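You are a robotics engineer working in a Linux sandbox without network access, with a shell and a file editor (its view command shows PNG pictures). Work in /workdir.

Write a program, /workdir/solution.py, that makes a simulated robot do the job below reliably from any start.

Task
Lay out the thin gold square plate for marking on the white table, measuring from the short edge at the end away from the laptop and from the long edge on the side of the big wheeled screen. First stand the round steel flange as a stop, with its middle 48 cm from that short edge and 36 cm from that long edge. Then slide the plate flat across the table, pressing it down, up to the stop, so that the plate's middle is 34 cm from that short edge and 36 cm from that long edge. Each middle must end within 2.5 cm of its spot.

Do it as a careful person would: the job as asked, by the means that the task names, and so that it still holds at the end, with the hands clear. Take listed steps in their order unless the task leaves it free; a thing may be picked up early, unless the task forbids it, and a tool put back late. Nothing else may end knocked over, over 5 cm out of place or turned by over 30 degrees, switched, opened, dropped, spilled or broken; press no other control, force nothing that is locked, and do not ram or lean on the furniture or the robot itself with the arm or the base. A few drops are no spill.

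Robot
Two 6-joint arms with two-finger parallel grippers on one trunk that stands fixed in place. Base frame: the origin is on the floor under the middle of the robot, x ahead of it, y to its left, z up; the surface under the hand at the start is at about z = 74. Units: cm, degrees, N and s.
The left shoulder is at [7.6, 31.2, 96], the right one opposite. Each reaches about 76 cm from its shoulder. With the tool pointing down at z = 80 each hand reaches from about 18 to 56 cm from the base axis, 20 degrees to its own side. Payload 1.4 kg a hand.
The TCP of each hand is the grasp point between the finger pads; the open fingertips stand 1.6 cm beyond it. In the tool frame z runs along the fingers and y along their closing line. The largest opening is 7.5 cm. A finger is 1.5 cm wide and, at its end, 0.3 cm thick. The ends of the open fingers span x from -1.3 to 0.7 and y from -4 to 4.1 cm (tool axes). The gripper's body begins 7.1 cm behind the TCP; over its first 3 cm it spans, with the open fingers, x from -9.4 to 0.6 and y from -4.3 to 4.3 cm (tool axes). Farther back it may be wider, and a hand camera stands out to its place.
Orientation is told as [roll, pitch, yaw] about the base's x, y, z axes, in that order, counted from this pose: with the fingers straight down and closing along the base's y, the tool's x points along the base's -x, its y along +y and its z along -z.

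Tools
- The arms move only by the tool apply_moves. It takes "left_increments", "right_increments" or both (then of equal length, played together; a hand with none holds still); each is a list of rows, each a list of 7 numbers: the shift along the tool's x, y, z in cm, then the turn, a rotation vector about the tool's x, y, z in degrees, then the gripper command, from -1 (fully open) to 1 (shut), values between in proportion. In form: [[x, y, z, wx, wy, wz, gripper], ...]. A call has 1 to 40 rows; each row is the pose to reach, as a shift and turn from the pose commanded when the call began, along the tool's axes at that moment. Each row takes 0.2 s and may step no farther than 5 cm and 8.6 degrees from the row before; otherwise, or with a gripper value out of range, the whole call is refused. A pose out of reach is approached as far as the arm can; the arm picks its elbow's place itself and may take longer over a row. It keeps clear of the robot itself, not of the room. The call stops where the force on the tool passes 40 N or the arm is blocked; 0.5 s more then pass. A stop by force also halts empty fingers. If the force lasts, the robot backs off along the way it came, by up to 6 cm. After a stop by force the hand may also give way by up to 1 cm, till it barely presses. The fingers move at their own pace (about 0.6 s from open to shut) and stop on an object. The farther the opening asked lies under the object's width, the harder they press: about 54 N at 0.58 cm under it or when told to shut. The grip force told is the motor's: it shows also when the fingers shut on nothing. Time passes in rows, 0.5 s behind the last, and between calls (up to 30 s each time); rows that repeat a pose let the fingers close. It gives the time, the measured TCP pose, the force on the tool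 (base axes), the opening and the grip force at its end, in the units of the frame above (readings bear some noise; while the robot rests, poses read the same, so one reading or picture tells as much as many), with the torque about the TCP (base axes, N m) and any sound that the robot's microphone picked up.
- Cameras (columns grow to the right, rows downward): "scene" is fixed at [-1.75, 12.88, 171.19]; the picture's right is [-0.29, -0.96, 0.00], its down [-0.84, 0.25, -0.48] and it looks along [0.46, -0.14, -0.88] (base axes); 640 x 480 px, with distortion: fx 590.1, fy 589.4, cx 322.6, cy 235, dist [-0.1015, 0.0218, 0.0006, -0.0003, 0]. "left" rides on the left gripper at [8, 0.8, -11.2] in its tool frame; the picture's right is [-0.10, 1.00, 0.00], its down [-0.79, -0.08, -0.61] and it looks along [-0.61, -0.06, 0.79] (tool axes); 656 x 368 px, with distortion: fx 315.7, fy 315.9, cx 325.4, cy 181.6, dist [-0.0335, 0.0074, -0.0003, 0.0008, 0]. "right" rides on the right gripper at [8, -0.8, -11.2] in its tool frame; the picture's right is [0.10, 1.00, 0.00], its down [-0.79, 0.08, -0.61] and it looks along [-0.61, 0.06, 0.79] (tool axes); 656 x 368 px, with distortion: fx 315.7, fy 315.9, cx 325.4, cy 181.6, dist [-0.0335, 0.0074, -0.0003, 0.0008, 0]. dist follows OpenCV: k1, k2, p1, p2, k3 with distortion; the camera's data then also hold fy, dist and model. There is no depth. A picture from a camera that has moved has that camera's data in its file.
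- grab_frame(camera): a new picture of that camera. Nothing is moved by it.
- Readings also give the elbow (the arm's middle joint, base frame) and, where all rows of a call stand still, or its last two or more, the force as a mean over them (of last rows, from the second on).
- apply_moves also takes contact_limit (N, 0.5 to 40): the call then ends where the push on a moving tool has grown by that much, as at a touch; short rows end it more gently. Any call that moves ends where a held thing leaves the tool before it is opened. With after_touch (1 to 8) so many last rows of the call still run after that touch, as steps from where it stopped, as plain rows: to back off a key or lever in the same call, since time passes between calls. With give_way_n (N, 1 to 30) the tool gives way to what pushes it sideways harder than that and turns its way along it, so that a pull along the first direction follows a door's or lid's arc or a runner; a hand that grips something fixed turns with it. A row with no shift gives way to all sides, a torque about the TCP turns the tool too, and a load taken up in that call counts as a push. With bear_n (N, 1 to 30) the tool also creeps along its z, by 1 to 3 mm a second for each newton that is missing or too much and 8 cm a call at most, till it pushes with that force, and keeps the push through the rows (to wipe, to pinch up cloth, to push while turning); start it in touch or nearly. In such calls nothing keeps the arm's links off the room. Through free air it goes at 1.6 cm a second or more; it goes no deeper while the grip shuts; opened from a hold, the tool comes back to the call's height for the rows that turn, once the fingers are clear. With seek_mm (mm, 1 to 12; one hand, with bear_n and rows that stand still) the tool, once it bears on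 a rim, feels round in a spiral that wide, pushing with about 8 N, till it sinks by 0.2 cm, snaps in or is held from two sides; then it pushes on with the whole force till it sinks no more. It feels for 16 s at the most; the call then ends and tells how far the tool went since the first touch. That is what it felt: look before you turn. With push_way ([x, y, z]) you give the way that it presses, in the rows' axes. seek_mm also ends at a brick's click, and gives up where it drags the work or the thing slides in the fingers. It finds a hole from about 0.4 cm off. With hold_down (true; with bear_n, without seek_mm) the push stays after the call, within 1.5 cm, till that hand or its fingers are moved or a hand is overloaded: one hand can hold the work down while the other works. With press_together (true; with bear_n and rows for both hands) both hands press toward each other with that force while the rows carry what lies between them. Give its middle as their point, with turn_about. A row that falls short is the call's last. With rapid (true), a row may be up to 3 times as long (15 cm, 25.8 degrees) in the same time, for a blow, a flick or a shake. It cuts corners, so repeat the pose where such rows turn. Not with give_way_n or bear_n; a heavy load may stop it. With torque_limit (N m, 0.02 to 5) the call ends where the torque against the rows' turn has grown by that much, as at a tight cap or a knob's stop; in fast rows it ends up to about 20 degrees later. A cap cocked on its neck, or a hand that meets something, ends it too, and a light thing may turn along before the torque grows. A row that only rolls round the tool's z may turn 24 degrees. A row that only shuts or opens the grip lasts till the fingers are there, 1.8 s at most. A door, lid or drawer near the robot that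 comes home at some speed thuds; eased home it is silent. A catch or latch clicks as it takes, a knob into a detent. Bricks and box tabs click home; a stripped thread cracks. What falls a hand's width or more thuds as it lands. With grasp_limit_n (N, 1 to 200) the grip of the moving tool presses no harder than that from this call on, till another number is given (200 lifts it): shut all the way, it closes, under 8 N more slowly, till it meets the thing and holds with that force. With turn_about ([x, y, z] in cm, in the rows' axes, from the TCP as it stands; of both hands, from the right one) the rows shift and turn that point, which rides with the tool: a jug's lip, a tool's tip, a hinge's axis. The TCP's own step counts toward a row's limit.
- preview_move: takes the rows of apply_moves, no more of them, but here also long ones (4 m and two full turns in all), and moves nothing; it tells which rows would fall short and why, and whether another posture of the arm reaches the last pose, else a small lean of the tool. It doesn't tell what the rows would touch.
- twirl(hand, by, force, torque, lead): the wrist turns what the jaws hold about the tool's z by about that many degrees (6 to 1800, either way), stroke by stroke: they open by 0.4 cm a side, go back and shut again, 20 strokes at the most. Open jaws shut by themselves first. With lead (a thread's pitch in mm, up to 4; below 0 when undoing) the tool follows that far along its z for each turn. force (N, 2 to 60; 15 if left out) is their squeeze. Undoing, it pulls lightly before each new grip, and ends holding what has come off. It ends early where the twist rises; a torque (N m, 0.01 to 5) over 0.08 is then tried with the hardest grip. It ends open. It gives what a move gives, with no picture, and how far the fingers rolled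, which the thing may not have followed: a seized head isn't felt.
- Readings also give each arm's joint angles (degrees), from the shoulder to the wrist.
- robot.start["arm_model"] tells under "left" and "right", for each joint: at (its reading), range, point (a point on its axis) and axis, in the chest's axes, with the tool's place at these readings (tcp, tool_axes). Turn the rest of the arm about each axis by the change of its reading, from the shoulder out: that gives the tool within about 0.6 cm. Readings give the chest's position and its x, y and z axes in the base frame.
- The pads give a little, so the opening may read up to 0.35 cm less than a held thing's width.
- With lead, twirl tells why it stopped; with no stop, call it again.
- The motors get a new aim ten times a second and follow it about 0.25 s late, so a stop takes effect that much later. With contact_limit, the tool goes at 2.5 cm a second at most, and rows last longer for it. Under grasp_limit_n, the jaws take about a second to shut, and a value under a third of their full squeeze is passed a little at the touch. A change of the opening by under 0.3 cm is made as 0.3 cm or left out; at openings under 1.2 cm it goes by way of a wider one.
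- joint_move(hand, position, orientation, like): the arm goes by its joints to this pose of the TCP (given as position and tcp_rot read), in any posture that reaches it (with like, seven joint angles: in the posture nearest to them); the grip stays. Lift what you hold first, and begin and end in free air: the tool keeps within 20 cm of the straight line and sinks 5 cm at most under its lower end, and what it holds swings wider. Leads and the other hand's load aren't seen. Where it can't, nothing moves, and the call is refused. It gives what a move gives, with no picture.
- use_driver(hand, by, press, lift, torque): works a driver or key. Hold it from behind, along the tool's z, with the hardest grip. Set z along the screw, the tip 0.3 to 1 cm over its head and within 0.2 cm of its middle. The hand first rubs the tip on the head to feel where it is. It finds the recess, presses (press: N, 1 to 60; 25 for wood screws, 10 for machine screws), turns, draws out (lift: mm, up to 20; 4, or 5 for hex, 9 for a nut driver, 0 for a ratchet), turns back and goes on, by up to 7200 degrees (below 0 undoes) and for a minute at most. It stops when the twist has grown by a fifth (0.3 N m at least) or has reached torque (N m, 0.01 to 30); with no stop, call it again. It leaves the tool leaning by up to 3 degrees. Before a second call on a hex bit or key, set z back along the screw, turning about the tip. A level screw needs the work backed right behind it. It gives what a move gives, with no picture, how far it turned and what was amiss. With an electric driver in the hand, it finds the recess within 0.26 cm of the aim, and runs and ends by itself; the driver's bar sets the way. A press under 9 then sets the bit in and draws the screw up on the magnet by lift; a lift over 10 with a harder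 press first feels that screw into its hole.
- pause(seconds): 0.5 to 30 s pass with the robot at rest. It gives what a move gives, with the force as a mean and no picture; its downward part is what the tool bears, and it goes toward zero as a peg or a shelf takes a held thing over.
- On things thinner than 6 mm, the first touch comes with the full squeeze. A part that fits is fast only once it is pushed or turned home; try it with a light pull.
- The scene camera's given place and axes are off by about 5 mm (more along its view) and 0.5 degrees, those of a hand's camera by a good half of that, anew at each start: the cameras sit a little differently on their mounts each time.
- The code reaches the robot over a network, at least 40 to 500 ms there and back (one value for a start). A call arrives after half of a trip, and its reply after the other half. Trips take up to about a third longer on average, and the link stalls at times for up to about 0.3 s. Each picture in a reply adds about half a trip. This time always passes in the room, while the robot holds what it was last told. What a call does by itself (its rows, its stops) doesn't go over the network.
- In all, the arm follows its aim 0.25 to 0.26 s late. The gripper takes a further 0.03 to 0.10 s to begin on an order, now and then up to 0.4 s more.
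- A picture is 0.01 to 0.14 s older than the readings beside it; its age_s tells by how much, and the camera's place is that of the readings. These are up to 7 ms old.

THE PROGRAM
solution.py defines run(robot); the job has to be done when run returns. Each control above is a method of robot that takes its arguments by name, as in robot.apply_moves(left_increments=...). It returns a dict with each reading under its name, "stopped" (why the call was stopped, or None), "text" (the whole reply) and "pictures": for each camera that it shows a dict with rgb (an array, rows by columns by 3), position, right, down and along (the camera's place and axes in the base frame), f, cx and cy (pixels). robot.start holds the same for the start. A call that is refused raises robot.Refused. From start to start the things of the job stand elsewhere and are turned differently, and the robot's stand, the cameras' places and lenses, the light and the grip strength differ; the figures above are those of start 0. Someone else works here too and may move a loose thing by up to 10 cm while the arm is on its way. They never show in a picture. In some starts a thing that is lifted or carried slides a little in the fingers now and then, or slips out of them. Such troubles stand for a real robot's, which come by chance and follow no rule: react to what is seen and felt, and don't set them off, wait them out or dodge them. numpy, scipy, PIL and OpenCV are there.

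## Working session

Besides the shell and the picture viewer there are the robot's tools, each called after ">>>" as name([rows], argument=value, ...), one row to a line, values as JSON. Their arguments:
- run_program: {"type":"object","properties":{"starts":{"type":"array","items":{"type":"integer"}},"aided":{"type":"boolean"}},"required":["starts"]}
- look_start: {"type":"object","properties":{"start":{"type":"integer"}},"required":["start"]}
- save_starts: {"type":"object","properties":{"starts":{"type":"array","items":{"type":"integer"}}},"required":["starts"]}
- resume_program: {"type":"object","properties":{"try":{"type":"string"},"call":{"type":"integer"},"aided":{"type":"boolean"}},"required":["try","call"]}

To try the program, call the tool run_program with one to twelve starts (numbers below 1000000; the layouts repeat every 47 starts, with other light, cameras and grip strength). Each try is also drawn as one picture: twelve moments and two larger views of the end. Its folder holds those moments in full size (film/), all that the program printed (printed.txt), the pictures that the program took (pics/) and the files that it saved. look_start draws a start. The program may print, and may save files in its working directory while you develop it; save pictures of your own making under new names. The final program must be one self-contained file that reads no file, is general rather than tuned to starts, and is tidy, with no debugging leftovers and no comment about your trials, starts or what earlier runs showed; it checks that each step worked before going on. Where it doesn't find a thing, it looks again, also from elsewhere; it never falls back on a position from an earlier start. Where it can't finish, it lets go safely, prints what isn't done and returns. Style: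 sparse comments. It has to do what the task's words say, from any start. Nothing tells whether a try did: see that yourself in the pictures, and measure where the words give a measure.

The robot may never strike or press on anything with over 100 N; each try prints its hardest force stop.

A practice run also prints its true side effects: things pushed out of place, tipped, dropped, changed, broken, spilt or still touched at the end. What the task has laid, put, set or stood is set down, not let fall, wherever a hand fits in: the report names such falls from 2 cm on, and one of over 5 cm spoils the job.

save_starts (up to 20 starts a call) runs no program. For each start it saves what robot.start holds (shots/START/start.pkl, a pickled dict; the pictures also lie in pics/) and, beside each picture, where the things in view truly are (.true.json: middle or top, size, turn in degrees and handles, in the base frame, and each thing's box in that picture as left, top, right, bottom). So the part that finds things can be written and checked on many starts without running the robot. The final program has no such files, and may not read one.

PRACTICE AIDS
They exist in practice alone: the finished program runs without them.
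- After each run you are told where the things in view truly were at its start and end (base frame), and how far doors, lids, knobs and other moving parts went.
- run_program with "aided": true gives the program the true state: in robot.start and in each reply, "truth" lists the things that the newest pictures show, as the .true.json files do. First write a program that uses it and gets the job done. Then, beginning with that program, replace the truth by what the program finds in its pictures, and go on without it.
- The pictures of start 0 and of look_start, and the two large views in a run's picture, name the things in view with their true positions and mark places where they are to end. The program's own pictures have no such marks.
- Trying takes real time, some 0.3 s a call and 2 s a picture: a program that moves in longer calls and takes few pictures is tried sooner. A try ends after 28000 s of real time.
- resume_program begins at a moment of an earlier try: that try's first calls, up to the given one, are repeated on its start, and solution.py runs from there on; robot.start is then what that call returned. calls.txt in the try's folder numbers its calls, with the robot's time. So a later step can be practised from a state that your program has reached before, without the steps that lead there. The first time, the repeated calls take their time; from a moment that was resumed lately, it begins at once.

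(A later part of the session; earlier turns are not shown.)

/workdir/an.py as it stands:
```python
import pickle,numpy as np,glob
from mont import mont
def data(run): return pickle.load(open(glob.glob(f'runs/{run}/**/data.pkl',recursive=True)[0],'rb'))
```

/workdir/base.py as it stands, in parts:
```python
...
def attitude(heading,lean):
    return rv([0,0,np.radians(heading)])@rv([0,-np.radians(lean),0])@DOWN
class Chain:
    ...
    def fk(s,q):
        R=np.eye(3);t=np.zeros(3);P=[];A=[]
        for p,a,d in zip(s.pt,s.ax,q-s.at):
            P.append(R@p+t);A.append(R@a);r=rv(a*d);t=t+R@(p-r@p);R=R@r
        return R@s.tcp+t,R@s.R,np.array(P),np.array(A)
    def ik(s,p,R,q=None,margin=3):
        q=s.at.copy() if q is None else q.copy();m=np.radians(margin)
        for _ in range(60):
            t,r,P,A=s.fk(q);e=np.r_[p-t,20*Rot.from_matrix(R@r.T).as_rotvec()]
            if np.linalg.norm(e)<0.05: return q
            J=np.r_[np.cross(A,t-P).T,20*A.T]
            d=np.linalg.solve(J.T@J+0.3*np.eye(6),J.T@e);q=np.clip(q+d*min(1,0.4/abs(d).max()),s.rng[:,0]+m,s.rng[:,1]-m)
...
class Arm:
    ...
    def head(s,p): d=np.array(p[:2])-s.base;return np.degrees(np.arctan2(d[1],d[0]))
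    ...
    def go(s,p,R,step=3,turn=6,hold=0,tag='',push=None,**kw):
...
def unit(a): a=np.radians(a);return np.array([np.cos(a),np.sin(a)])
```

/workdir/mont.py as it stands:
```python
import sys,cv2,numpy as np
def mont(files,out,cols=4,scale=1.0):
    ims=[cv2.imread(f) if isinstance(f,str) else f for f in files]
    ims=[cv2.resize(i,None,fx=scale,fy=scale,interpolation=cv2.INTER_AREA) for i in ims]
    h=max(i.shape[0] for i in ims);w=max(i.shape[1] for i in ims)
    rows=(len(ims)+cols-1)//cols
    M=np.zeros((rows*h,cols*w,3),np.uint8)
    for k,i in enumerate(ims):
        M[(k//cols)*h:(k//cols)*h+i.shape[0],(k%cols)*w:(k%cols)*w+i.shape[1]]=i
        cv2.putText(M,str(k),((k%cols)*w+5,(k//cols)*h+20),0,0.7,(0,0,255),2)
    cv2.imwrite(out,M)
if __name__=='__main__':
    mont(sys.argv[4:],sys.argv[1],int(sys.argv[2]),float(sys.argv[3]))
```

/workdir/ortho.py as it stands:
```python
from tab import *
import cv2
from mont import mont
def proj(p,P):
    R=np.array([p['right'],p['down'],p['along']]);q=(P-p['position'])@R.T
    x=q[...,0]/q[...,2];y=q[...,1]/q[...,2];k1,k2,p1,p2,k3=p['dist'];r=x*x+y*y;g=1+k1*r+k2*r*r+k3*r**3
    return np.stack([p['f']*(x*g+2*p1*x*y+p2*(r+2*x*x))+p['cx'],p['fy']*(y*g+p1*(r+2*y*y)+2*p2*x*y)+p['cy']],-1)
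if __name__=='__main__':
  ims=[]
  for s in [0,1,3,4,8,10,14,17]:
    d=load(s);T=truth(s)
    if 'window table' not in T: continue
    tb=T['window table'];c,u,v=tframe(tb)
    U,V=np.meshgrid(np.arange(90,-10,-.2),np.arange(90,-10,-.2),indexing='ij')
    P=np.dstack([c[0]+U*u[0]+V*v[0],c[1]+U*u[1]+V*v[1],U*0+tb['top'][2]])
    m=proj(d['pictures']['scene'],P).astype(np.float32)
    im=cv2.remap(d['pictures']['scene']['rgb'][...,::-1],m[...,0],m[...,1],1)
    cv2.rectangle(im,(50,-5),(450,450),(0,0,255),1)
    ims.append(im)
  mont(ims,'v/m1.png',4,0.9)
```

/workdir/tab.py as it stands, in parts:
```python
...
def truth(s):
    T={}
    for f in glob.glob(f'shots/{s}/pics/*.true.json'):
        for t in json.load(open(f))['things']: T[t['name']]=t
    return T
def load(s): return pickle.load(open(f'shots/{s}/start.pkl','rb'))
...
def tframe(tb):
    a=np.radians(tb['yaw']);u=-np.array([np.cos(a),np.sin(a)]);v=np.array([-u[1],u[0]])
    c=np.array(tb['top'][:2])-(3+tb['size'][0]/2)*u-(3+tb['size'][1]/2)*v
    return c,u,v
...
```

>>> run_program(starts=[0,2], aided=true)

```text
start 0: the program ran to its end; ended at 314 s after 163 calls; force stops 0; side effects: none; picture: runs/007_start0/film.png
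truly, at the start (base frame, cm): steel flange middle [56.1, 19.3, 75.6], turned -59.0 degrees; window table top [91.1, 12.1, 74.0], turned -165.0 degrees; build plate middle [34.2, -7.8, 74.7], turned -165.0 degrees
truly, at the end (base frame, cm): steel flange middle [56.1, 19.3, 75.6], turned -59.0 degrees; window table top [91.1, 12.1, 74.0], turned -165.0 degrees; build plate middle [40.9, -7.7, 74.7], turned -171.0 degrees
10 8 -1 9.1/9.4/10.7 r0/0 F8 | 5.1/5.9/6.0 r0/-0 F8 | 0.0/0.6/0.0 r0/18 F6 | 0.0/1.0/0.0 r0/-18 F9 | 5.9/5.5/6.0 r-1/-1 F8 | 3.4/4.2/6.0 r0/-0 F6
10 16 -1 0.0/0.5/3.6 r0/-0 F15 | 6.7/6.8/6.0 r0/0 F17 | 0.0/0.1/0.0 r0/18 F15 | 0.0/0.6/0.0 r0/-15 F16 | 6.0/6.4/6.0 r0/-2 F17 | 1.5/2.4/6.0 r0/-0 F13
10 25 -1 0.0/0.5/2.1 r0/-0 F24 | 6.3/6.5/6.0 r-1/-1 F24 | 0.0/0.2/0.0 r0/18 F24 | 0.0/0.7/0.0 r0/-15 F25 | 5.9/6.2/6.0 r1/-2 F27 | 0.0/1.1/6.0 r0/-0 F20
0 16 -1 0.0/0.4/0.8 r0/-0 F12 | 5.5/5.7/6.0 r0/-0 F13 | 0.0/0.2/0.0 r0/18 F14 | 0.0/1.0/0.0 r0/-16 F16 | 6.4/6.6/6.0 r0/-1 F14 | 1.7/2.4/6.0 r0/-0 F15
25 16 -1 2.4/2.7/2.4 r0/-0 F16 | 6.2/6.1/6.0 r-1/-1 F16 | 0.0/1.1/0.0 r0/20 F11 | 0.0/0.7/0.0 r0/-17 F14 | 5.8/6.1/6.0 r2/-1 F12 | 4.7/5.5/6.0 r-1/-0 F10
35 16 -1 3.5/3.5/3.4 r0/-0 F14 | 6.4/6.8/6.0 r-1/-1 F11 | 0.1/1.1/0.0 r0/20 F9 | 0.0/0.8/0.0 r0/-17 F13 | 6.1/6.4/6.0 r3/-0 F12 | 5.4/6.1/6.0 r-4/0 F8
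44 16 -1 0.0/4.8/4.3 r0/-1 F10 | 0.0/8.1/6.0 r0/-4 F10 | 0.0/2.4/0.0 r0/23 F13 | 0.0/0.5/0.0 r0/-19 F10 | 0.0/8.2/6.0 r0/4 F10 | 0.0/6.8/6.0 r0/-4 F12
44 25 -1 0.0/5.1/4.3 r0/-1 F13 | 0.0/9.3/6.0 r0/-7 F16 | 0.0/3.6/0.0 r0/26 F20 | 0.0/0.3/0.0 r0/-18 F15 | 0.0/9.4/6.0 r0/7 F15 | 0.0/7.8/6.0 r0/-6 F19
35 16 1 4.9/5.0/4.3 r1/-0 F13 | 6.4/6.6/6.0 r-1/-1 F15 | 0.0/0.2/0.0 r0/20 F13 | 0.0/0.2/0.0 r0/-18 F14 | 5.9/6.2/6.0 r1/-0 F13 | 5.7/6.3/6.0 r-3/0 F8

start 2: the program ran to its end; ended at 294 s after 163 calls; force stops 0; side effects: none; picture: runs/007_start2/film.png
truly, at the start (base frame, cm): steel flange middle [57.1, 26.4, 74.8], turned -168.0 degrees; window table top [91.2, 12.2, 73.1], turned -171.0 degrees; build plate middle [32.6, -2.0, 73.9], turned -171.0 degrees
truly, at the end (base frame, cm): steel flange middle [57.1, 26.4, 74.8], turned -168.0 degrees; window table top [91.2, 12.2, 73.1], turned -171.0 degrees; build plate middle [39.1, -2.0, 73.9], turned -167.0 degrees
10 8 -1 8.0/9.2/10.5 r14/0 F9 | 6.0/6.0/6.0 r0/-0 F8 | 0.0/1.1/0.0 r0/19 F9 | 0.0/1.0/0.0 r0/-17 F10 | 5.2/5.8/6.0 r1/-1 F8 | 3.7/4.2/6.0 r-2/-0 F6
10 16 -1 0.0/0.5/4.9 r0/-0 F17 | 6.1/6.5/6.0 r0/-1 F16 | 0.1/1.0/0.0 r0/19 F19 | 0.0/0.6/0.0 r0/-15 F17 | 5.4/5.9/6.0 r0/-2 F17 | 1.1/1.9/6.0 r0/-0 F13
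10 25 -1 0.0/0.5/2.6 r0/0 F23 | 5.5/6.2/6.0 r-1/-1 F25 | 0.0/1.0/0.0 r0/19 F25 | 0.1/0.1/0.0 r0/-15 F27 | 5.1/5.7/6.0 r0/-3 F26 | 0.0/1.1/6.0 r0/-0 F22
0 16 -1 0.0/0.5/1.9 r0/0 F14 | 5.1/5.7/6.0 r-1/-0 F14 | 0.0/1.0/0.0 r0/19 F16 | 0.1/0.4/0.0 r0/-16 F14 | 5.6/6.2/6.0 r0/-2 F15 | 1.8/2.5/6.0 r0/-0 F14
25 16 -1 1.9/2.2/2.9 r0/0 F16 | 6.0/6.5/6.0 r0/-1 F14 | 0.0/0.8/0.0 r0/19 F12 | 0.0/0.1/0.0 r0/-17 F12 | 5.5/6.0/6.0 r2/-1 F14 | 5.0/5.6/6.0 r-2/0 F12
35 16 -1 4.5/4.5/3.9 r0/0 F14 | 6.3/6.8/6.0 r-2/-2 F12 | 0.2/0.9/0.0 r0/20 F10 | 0.1/0.6/0.0 r0/-17 F12 | 6.3/6.6/6.0 r3/-0 F11 | 5.3/6.1/6.0 r-5/0 F10
44 16 -1 0.2/5.1/4.1 r0/-1 F9 | 0.0/8.1/6.0 r0/-5 F13 | 0.0/2.2/0.0 r0/24 F12 | 0.0/0.3/0.0 r0/-19 F11 | 0.0/8.4/6.0 r0/4 F10 | 0.0/7.2/6.0 r0/-4 F12
44 25 -1 0.0/4.7/3.9 r0/-0 F13 | 0.0/9.5/6.0 r0/-7 F17 | 0.0/3.7/0.0 r0/25 F18 | 0.0/0.3/0.0 r0/-18 F15 | 0.0/9.6/6.0 r0/7 F17 | 0.0/7.7/6.0 r0/-7 F19
35 16 1 4.6/4.6/3.9 r0/0 F13 | 6.3/6.6/6.0 r0/-1 F13 | 0.0/0.2/0.0 r0/20 F12 | 0.0/0.3/0.0 r0/-19 F14 | 6.3/6.5/6.0 r1/0 F13 | 5.6/6.0/6.0 r-3/0 F10
```

```bash
cd /workdir; for s in 0 2; do grep -E '^press' $(find runs/007_start$s -name log.txt) | cut -c1-110; done; python3 - <<'E'
from an import *
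ims=[]
for s in (21,39):
    LOG,SNAP,st=data(f'006_start{s}')
    ims+=[r['pictures'][k]['rgb'][::-1,::-1,::-1].copy() for tag,k,r,T in SNAP if tag in('pre4','shut','set')]
LOG,SNAP,st=data('007_start0')
import cv2
ims+=[SNAP[i][2]['pictures']['right']['rgb'][::-1,::-1,::-1].copy() for i in (37,51,58)]
mont(ims,'v/m1.png',3,.75)
E
```

```text
press r p [34.45 -9.01 76.  ] err [-0.07 -0.    0.1 ] [ 0.1 -0.  -0.2] F [-1.4, -2.0, 8.3] gap 7.49 
press r p [41.51 -8.09 75.86] err [-0.09 -0.08 -0.04] [ 0.5  0.4 -0.1] F [2.1, -1.6, 16.0] gap 7.48 
press r p [42.81 -7.89 75.72] err [-0.29 -0.18 -0.18] [0.4 0.7 0.1] F [2.1, -1.0, 24.0] gap 7.48 
press r p [44.16 -7.64 75.89] err [-0.14 -0.23 -0.01] [0.6 0.5 0. ] F [3.5, 0.1, 15.0] gap 7.48 
press r p [42.4  -7.74 75.78] err [-0.3  -0.33 -0.12] [-0.3  0.7  0.2] F [-4.2, -4.3, 18.0] gap 7.49 
press r p [41.92 -8.88 75.66] err [-0.38 -0.27 -0.24] [-0.4  0.1  0.2] F [-5.5, -3.2, 18.6] gap 7.5 
press r p [41.34 -9.46 75.52] err [-0.1  -0.23 -0.38] [-0.1 -1.   0.3] F [-1.2, -0.3, 11.1] gap 7.5 
press r p [41.49 -9.43 75.22] err [ 0.25 -0.   -0.68] [ 0.7 -2.6  0.1] F [-1.4, -0.4, 17.8] gap 7.5 
press r p [41.   -9.78 75.66] err [-0.24 -0.35 -0.24] [-0.2  0.1 -0. ] F [-5.4, -2.4, 19.8] gap 0.0 
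press r p [32.92 -3.19 75.29] err [0.12 0.04 0.19] [ 0.1 -0.4 -0.3] F [0.7, 0.4, 9.1] gap 7.48 
press r p [39.39 -4.67 75.11] err [-0.08 -0.01  0.01] [-0.6 -0.3  0.2] F [-4.2, -1.1, 17.4] gap 7.48 
press r p [41.44 -3.44 74.97] err [-0.23  0.02 -0.13] [-0.8 -0.1  0.1] F [-0.7, 0.5, 23.4] gap 7.48 
press r p [42.7  -3.16 75.11] err [-0.15  0.11  0.01] [-0.3 -0.5  0. ] F [3.4, 4.0, 15.5] gap 7.48 
press r p [41.17 -3.61 75.06] err [-0.16 -0.04 -0.04] [-0.6 -0.4  0.1] F [-1.7, 1.1, 16.9] gap 7.48 
press r p [39.99 -4.05 74.96] err [-0.24 -0.08 -0.14] [-0.4 -0.7  0.3] F [-6.1, -1.9, 18.4] gap 7.48 
press r p [39.64 -3.75 74.83] err [-0.4  -0.15 -0.27] [-0.2 -0.8  0.6] F [-5.6, -2.1, 17.5] gap 7.48 
press r p [40.41 -3.51 74.59] err [ 0.37  0.19 -0.51] [ 1.4 -2.9  0.1] F [-2.1, -0.6, 16.5] gap 7.5 
press r p [39.77 -3.97 74.95] err [-0.27 -0.27 -0.15] [-0.  -0.1  0.1] F [-4.8, -3.9, 18.2] gap 0.0 
```

View /workdir/v/m1.png

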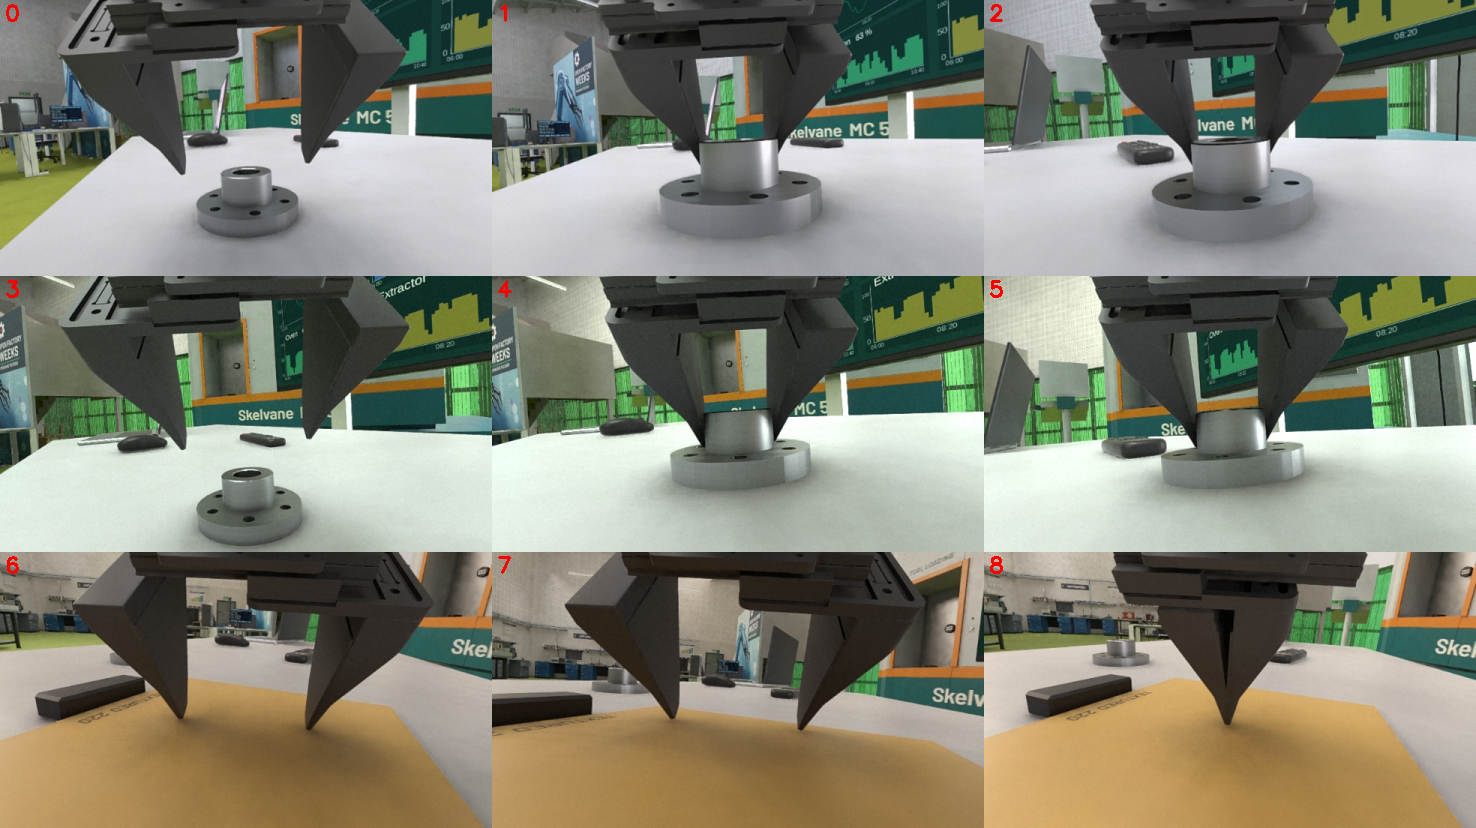

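```bash
cd /workdir; python3 - <<'E'
from an import *
from kin import *
np.set_printoptions(suppress=True,linewidth=200)
for s in (0,2):
  LOG,SNAP,st=data(f'007_start{s}');X=[];Y=[];x=[];y=[]
  for tag,n,cmd,r in LOG:
    c=Chain(st['arm_model'][n],np.array(st['chest position']));q=np.radians(r[n+'_joint angles'])[c.k]
    qc=c.ik(*cmd,q,0)
    if qc is None: print(tag,'noik');continue
    t,R,P,A=c.fk(q);tau=-(np.cross(A,t-P)@r[n+'_wrist_force']/100+A@r[n+'_wrist_torque'])
    x.append(qc-q);y.append(tau)
    if tag=='up': X+=list(x-np.mean(x,0));Y+=list(y-np.mean(y,0));x=[];y=[]
  x=np.array(X);y=np.array(Y);print(s,'K',((x*y).sum(0)/(x*x).sum(0)).round(1),((y*y).sum(0)/(x*y).sum(0)).round(1))
E
cat base.py - > solution.py <<'E'
def run(robot):
    try: job(robot)
    finally: pickle.dump((LOG,SNAP,{k:v for k,v in robot.start.items()}),open('data.pkl','wb'))
def job(robot):
    A=Arm(robot,'right');st=robot.start
    T={t['name']:t for t in st['truth']}
    def plate():
        T.update({t['name']:t for t in A.r['truth']})
        a=T['build plate']['yaw']+180
        return np.array(T['build plate']['centre'][:2])-1.25*unit(a+90),a
    z=T['build plate']['foot_top_z'][0]+.1
    pl,a=plate();home=pl+[8,0];A.grip=1;sg=1
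    for lean,N,off,dirn in [(20,12,0,0),(20,12,4,0),(20,12,-4,0),(20,12,7.5,0),(20,12,-7.5,0),(20,6,7.5,0),(20,20,-7.5,0),(20,12,0,90),(20,12,7.5,90),(20,12,-7.5,90),(20,4,0,90),(33,12,0,90),(36,12,0,90),(39,12,0,90),(42,12,0,90),(45,12,0,90)]:
        pl,a=plate();h=A.head(home);R=attitude(h,lean)
        to=home+sg*(5 if lean<30 else 3)*unit(dirn+h*(dirn>0));sg=-sg;d=to-pl;n=np.linalg.norm(d);d/=n
        at=pl+off*np.array([d[1],-d[0]])-(R@[.5,0,1.6])[:2]
        A.go([*at,z+5],R,tag='hover');A.go([*at,z+1.9],R,step=1,tag='touch');A.go([*at,z+1.9],R,step=1,push=[0,0,-N],tag='press')
        pl,a=plate();p0=A.p;out=[]
        for k in (0,.25,.5,.75,1):
            A.go([*(at+k*n*d),z+1.9],R,step=.6,turn=2.5,push=[*(0.3*N*d),-N],tag='slide')
            p2,a2=plate()
            out.append(f"{np.linalg.norm(p2-pl):.1f}/{np.linalg.norm((A.p-p0)[:2]):.1f}/{k*n:.1f} r{(a2-a+180)%360-180:.0f} F{np.dot(A.r['right_wrist_force'][:2],d):.0f},{A.r['right_wrist_force'][2]:.0f}")
        print(lean,N,off,dirn,' | '.join(out[::2]))
        A.go(A.p,A.R,step=1,push=[0,0,0],tag='ease');A.go(A.p+[0,0,4],R,tag='up')
E
```

```text
0 K [69.7 83.7 77.6 11.2 11.2  9.5] [79.7 87.2 93.5 16.2 12.2 10.3]
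2 K [72.4 80.2 79.9 10.8 11.1  9.9] [78.6 84.4 91.4 16.6 12.  10.6]
```

>>> run_program(starts=[0,2], aided=true)

```text
start 0: the program ran to its end; ended at 278 s after 160 calls; force stops 0; side effects: none; picture: runs/008_start0/film.png
truly, at the start (base frame, cm): steel flange middle [56.1, 19.3, 75.6], turned -59.0 degrees; window table top [91.1, 12.1, 74.0], turned -165.0 degrees; build plate middle [34.2, -7.8, 74.7], turned -165.0 degrees
truly, at the end (base frame, cm): steel flange middle [56.1, 19.3, 75.6], turned -59.0 degrees; window table top [91.1, 12.1, 74.0], turned -165.0 degrees; build plate middle [42.0, -4.7, 74.7], turned -169.0 degrees
20 12 0 0 0.0/0.1/0.0 r0 F-3,12 | 6.0/6.2/6.5 r0 F-8,12 | 12.1/12.4/13.0 r1 F-11,12
20 12 4 0 0.0/0.2/0.0 r0 F-2,15 | 2.3/2.7/4.6 r0 F-6,9 | 6.8/7.5/9.1 r2 F-5,10
20 12 -4 0 0.0/0.1/0.0 r0 F-6,11 | 3.5/3.9/3.9 r-2 F-7,10 | 7.2/7.9/7.7 r-8 F-7,11
20 12 7.5 0 0.0/0.2/0.0 r0 F-1,13 | 2.5/3.1/4.7 r1 F-7,10 | 6.9/8.1/9.4 r5 F-7,8
20 12 -7.5 0 0.0/0.1/0.0 r0 F-5,11 | 3.2/3.7/3.7 r-3 F-5,12 | 6.6/7.4/7.5 r-5 F-7,11
20 6 7.5 0 0.0/0.1/0.0 r0 F2,7 | 2.4/3.0/4.5 r2 F-6,5 | 6.5/7.9/9.1 r7 F-5,5
20 20 -7.5 0 0.0/0.2/0.0 r0 F-6,18 | 3.1/3.6/3.7 r-1 F-9,19 | 6.5/7.3/7.4 r-3 F-8,19
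20 12 0 90 0.0/0.2/0.0 r0 F-2,13 | 0.0/0.4/2.3 r0 F-7,10 | 2.6/3.1/4.6 r0 F-7,9
20 12 7.5 90 0.0/0.3/0.0 r0 F-3,13 | 3.9/4.4/4.7 r2 F-4,11 | 8.4/9.4/9.5 r5 F-4,11
20 12 -7.5 90 0.0/0.2/0.0 r0 F-2,13 | 3.6/4.3/4.7 r-3 F-5,11 | 8.4/9.6/9.4 r-7 F-5,10
20 4 0 90 0.0/0.1/0.0 r0 F-1,3 | 3.3/4.1/4.7 r0 F-3,3 | 6.8/8.7/9.4 r-1 F-3,4
33 12 0 90 0.0/0.3/0.0 r0 F-2,14 | 2.6/2.9/2.8 r0 F-4,9 | 5.2/5.7/5.6 r0 F-4,8
36 12 0 90 0.0/0.4/0.0 r0 F-1,17 | 2.5/2.9/2.9 r0 F-4,8 | 5.6/6.1/5.9 r0 F-4,8
39 12 0 90 0.0/0.2/0.0 r0 F-2,13 | 2.5/2.7/3.0 r0 F-4,7 | 5.6/6.0/5.9 r0 F-4,6
42 12 0 90 0.1/0.3/0.0 r0 F-0,14 | 2.7/3.1/2.9 r0 F-4,8 | 5.6/6.0/5.9 r0 F-4,7
45 12 0 90 0.0/1.9/0.0 r0 F-2,9 | 0.0/4.9/3.0 r0 F-1,8 | 0.0/7.9/6.0 r0 F-0,7

start 2: the program ran to its end; ended at 260 s after 160 calls; force stops 0; side effects: none; picture: runs/008_start2/film.png
truly, at the start (base frame, cm): steel flange middle [57.1, 26.4, 74.8], turned -168.0 degrees; window table top [91.2, 12.2, 73.1], turned -171.0 degrees; build plate middle [32.6, -2.0, 73.9], turned -171.0 degrees
truly, at the end (base frame, cm): steel flange middle [57.1, 26.4, 74.8], turned -168.0 degrees; window table top [91.2, 12.2, 73.1], turned -171.0 degrees; build plate middle [40.0, 1.1, 73.9], turned -177.0 degrees; remote control middle [84.8, 3.6, 74.0], turned -92.0 degrees
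20 12 0 0 0.0/0.3/0.0 r0 F-4,12 | 5.1/6.2/6.5 r-5 F-9,12 | 9.8/11.9/13.0 r-11 F-11,14
20 12 4 0 0.0/0.4/0.0 r0 F-3,13 | 5.4/6.0/6.5 r2 F-4,11 | 12.0/12.8/13.0 r4 F-4,11
20 12 -4 0 0.0/0.3/0.0 r0 F-3,12 | 3.0/3.4/4.0 r-1 F-6,13 | 7.1/7.5/8.0 r-2 F-6,12
20 12 7.5 0 0.0/0.2/0.0 r0 F4,15 | 2.3/2.9/4.5 r2 F-7,10 | 6.7/7.7/9.1 r5 F-6,11
20 12 -7.5 0 0.0/0.2/0.0 r0 F-3,13 | 3.3/3.8/3.8 r-3 F-6,12 | 6.9/7.7/7.7 r-6 F-7,12
20 6 7.5 0 0.0/0.1/0.0 r0 F1,7 | 2.7/3.4/4.6 r4 F-8,4 | 6.8/8.2/9.3 r9 F-5,4
20 20 -7.5 0 0.0/0.3/0.0 r0 F-7,20 | 3.0/3.5/3.8 r-1 F-9,20 | 6.5/7.2/7.5 r-3 F-7,19
20 12 0 90 0.0/0.2/0.0 r0 F-2,15 | 0.0/0.4/2.1 r0 F-7,12 | 2.4/2.9/4.3 r0 F-6,10
20 12 7.5 90 0.0/0.3/0.0 r0 F-3,13 | 3.7/4.3/4.8 r2 F-5,12 | 8.5/9.5/9.5 r4 F-4,11
20 12 -7.5 90 0.0/0.2/0.0 r0 F-3,14 | 3.2/3.8/4.7 r-1 F-6,10 | 8.0/9.0/9.3 r-4 F-5,10
20 4 0 90 0.0/0.2/0.0 r0 F-1,5 | 3.3/3.9/4.5 r0 F-3,3 | 7.2/8.4/9.0 r-1 F-3,4
33 12 0 90 0.0/0.2/0.0 r0 F-2,15 | 3.0/3.3/3.2 r0 F-5,10 | 6.3/6.6/6.5 r0 F-5,8
36 12 0 90 0.0/0.4/0.0 r0 F-3,16 | 2.6/3.0/3.1 r0 F-3,9 | 5.6/6.0/6.1 r0 F-4,8
39 12 0 90 0.1/0.2/0.0 r0 F0,15 | 2.6/2.9/2.9 r0 F-4,9 | 5.5/5.8/5.9 r0 F-4,6
42 12 0 90 0.0/0.3/0.0 r0 F-1,14 | 2.8/3.1/3.0 r0 F-3,8 | 5.8/6.2/6.0 r0 F-3,7
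45 12 0 90 0.0/1.8/0.0 r0 F1,9 | 0.0/4.9/3.0 r0 F-1,8 | 0.0/8.0/6.0 r0 F-1,8
```

```bash
cd /workdir
cat > col.py <<'E'
from tab import *
from ortho import proj
import cv2
np.set_printoptions(suppress=True,linewidth=200,precision=2)
rows=[]
for s in S:
    d=load(s);T=truth(s)
    for cam in ('scene','right','left'):
        p=d['pictures'][cam];im=cv2.GaussianBlur(p['rgb'].astype(np.float32),(0,0),1)
        mx=im.max(2);sat=1-im.min(2)/np.maximum(mx,1)
        m=(sat<.3)&(mx>.55*np.percentile(mx,90))
        w=np.median(im[m],0);n=im/w;mx=n.max(2);sat=1-n.min(2)/np.maximum(mx,.01)
        yel=(n[...,1]-n[...,2])/np.maximum(mx,.01);hue=(n[...,0]-n[...,1])/np.maximum(mx-n[...,2],.01)
        pl=T['build plate'];a=np.radians(pl['yaw']+270);c=np.array(pl['centre'])-[1.25*np.cos(a),1.25*np.sin(a),.5]
        P=c+np.c_[np.random.uniform(-5,5,(300,2)),np.zeros(300)];px=proj(p,P).round().astype(int)
        ok=(px[:,0]>=0)&(px[:,1]>=0)&(px[:,0]<im.shape[1])&(px[:,1]<im.shape[0]);px=px[ok];i=(px[:,1],px[:,0])
        g=(yel[i]>.2)&(mx[i]>.6)
        if g.sum()<50: continue
        gh=np.median(hue[i][g]);fl=(yel>.25)&(mx>.35)&(hue<gh-.12)
        fl=cv2.erode(fl.astype(np.uint8),np.ones((7,7)))>0
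        if fl.sum()<500: continue
        rows.append([s,'srl'.index(cam[0]),gh,np.median(yel[i][g]),np.median(mx[i][g]),np.median(hue[fl]),np.percentile(hue[fl],95),np.percentile(yel[fl],5),np.percentile(mx[fl],5),w.max(),1-w.min()/w.max()])
R=np.array(rows);print('s cam goldhue goldyel goldv flhue flhue95 flyel flv w cast');print(np.percentile(R,[0,3,50,97,100],axis=0));print(R[np.argsort(R[:,2])[:4]]);print(R[np.argsort(-R[:,5])[:4]]);print(len(R))
E
python3 col.py; python3 - <<'E'
from an import *
ims=[]
for s in (0,21,2):
    LOG,SNAP,st=data(f'006_start{s}')
    ims+=[r['pictures'][k]['rgb'][...,::-1].copy() for tag,k,r,T in SNAP[:3]]
mont(ims,'v/m1.png',3,.75)
E
```

```text
s cam goldhue goldyel goldv flhue flhue95 flyel flv w cast
[[  0.     0.     0.07   0.25   0.87  -0.44  -0.42   0.3    0.45 162.08   0.  ]
 [  1.35   0.     0.2    0.27   0.93  -0.4   -0.39   0.4    0.5  175.85   0.01]
 [ 29.     1.     0.33   0.35   1.04  -0.23  -0.22   0.53   0.66 212.38   0.07]
 [102.7    2.     0.4    0.42   1.21  -0.06  -0.03   0.69   0.95 248.09   0.14]
 [125.     2.     0.41   0.44   1.29  -0.02   0.03   0.77   1.   254.66   0.2 ]]
[[ 24.     0.     0.07   0.44   1.    -0.24  -0.22   0.54   0.7  254.66   0.03]
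 [ 17.     2.     0.13   0.39   1.    -0.19  -0.17   0.6    0.87 253.95   0.03]
 [ 31.     1.     0.17   0.43   1.22  -0.4   -0.39   0.49   0.81 208.71   0.07]
 [ 44.     1.     0.18   0.34   1.    -0.32   0.03   0.3    0.56 253.69   0.06]]
[[ 11.     1.     0.33   0.39   0.96  -0.02  -0.01   0.63   0.59 223.51   0.08]
 [  4.     0.     0.39   0.3    0.94  -0.03  -0.01   0.54   0.81 238.45   0.09]
 [ 35.     0.     0.34   0.37   0.93  -0.04  -0.02   0.53   0.59 240.87   0.11]
 [ 35.     1.     0.35   0.35   0.95  -0.04  -0.03   0.53   0.54 216.61   0.03]]
146
```

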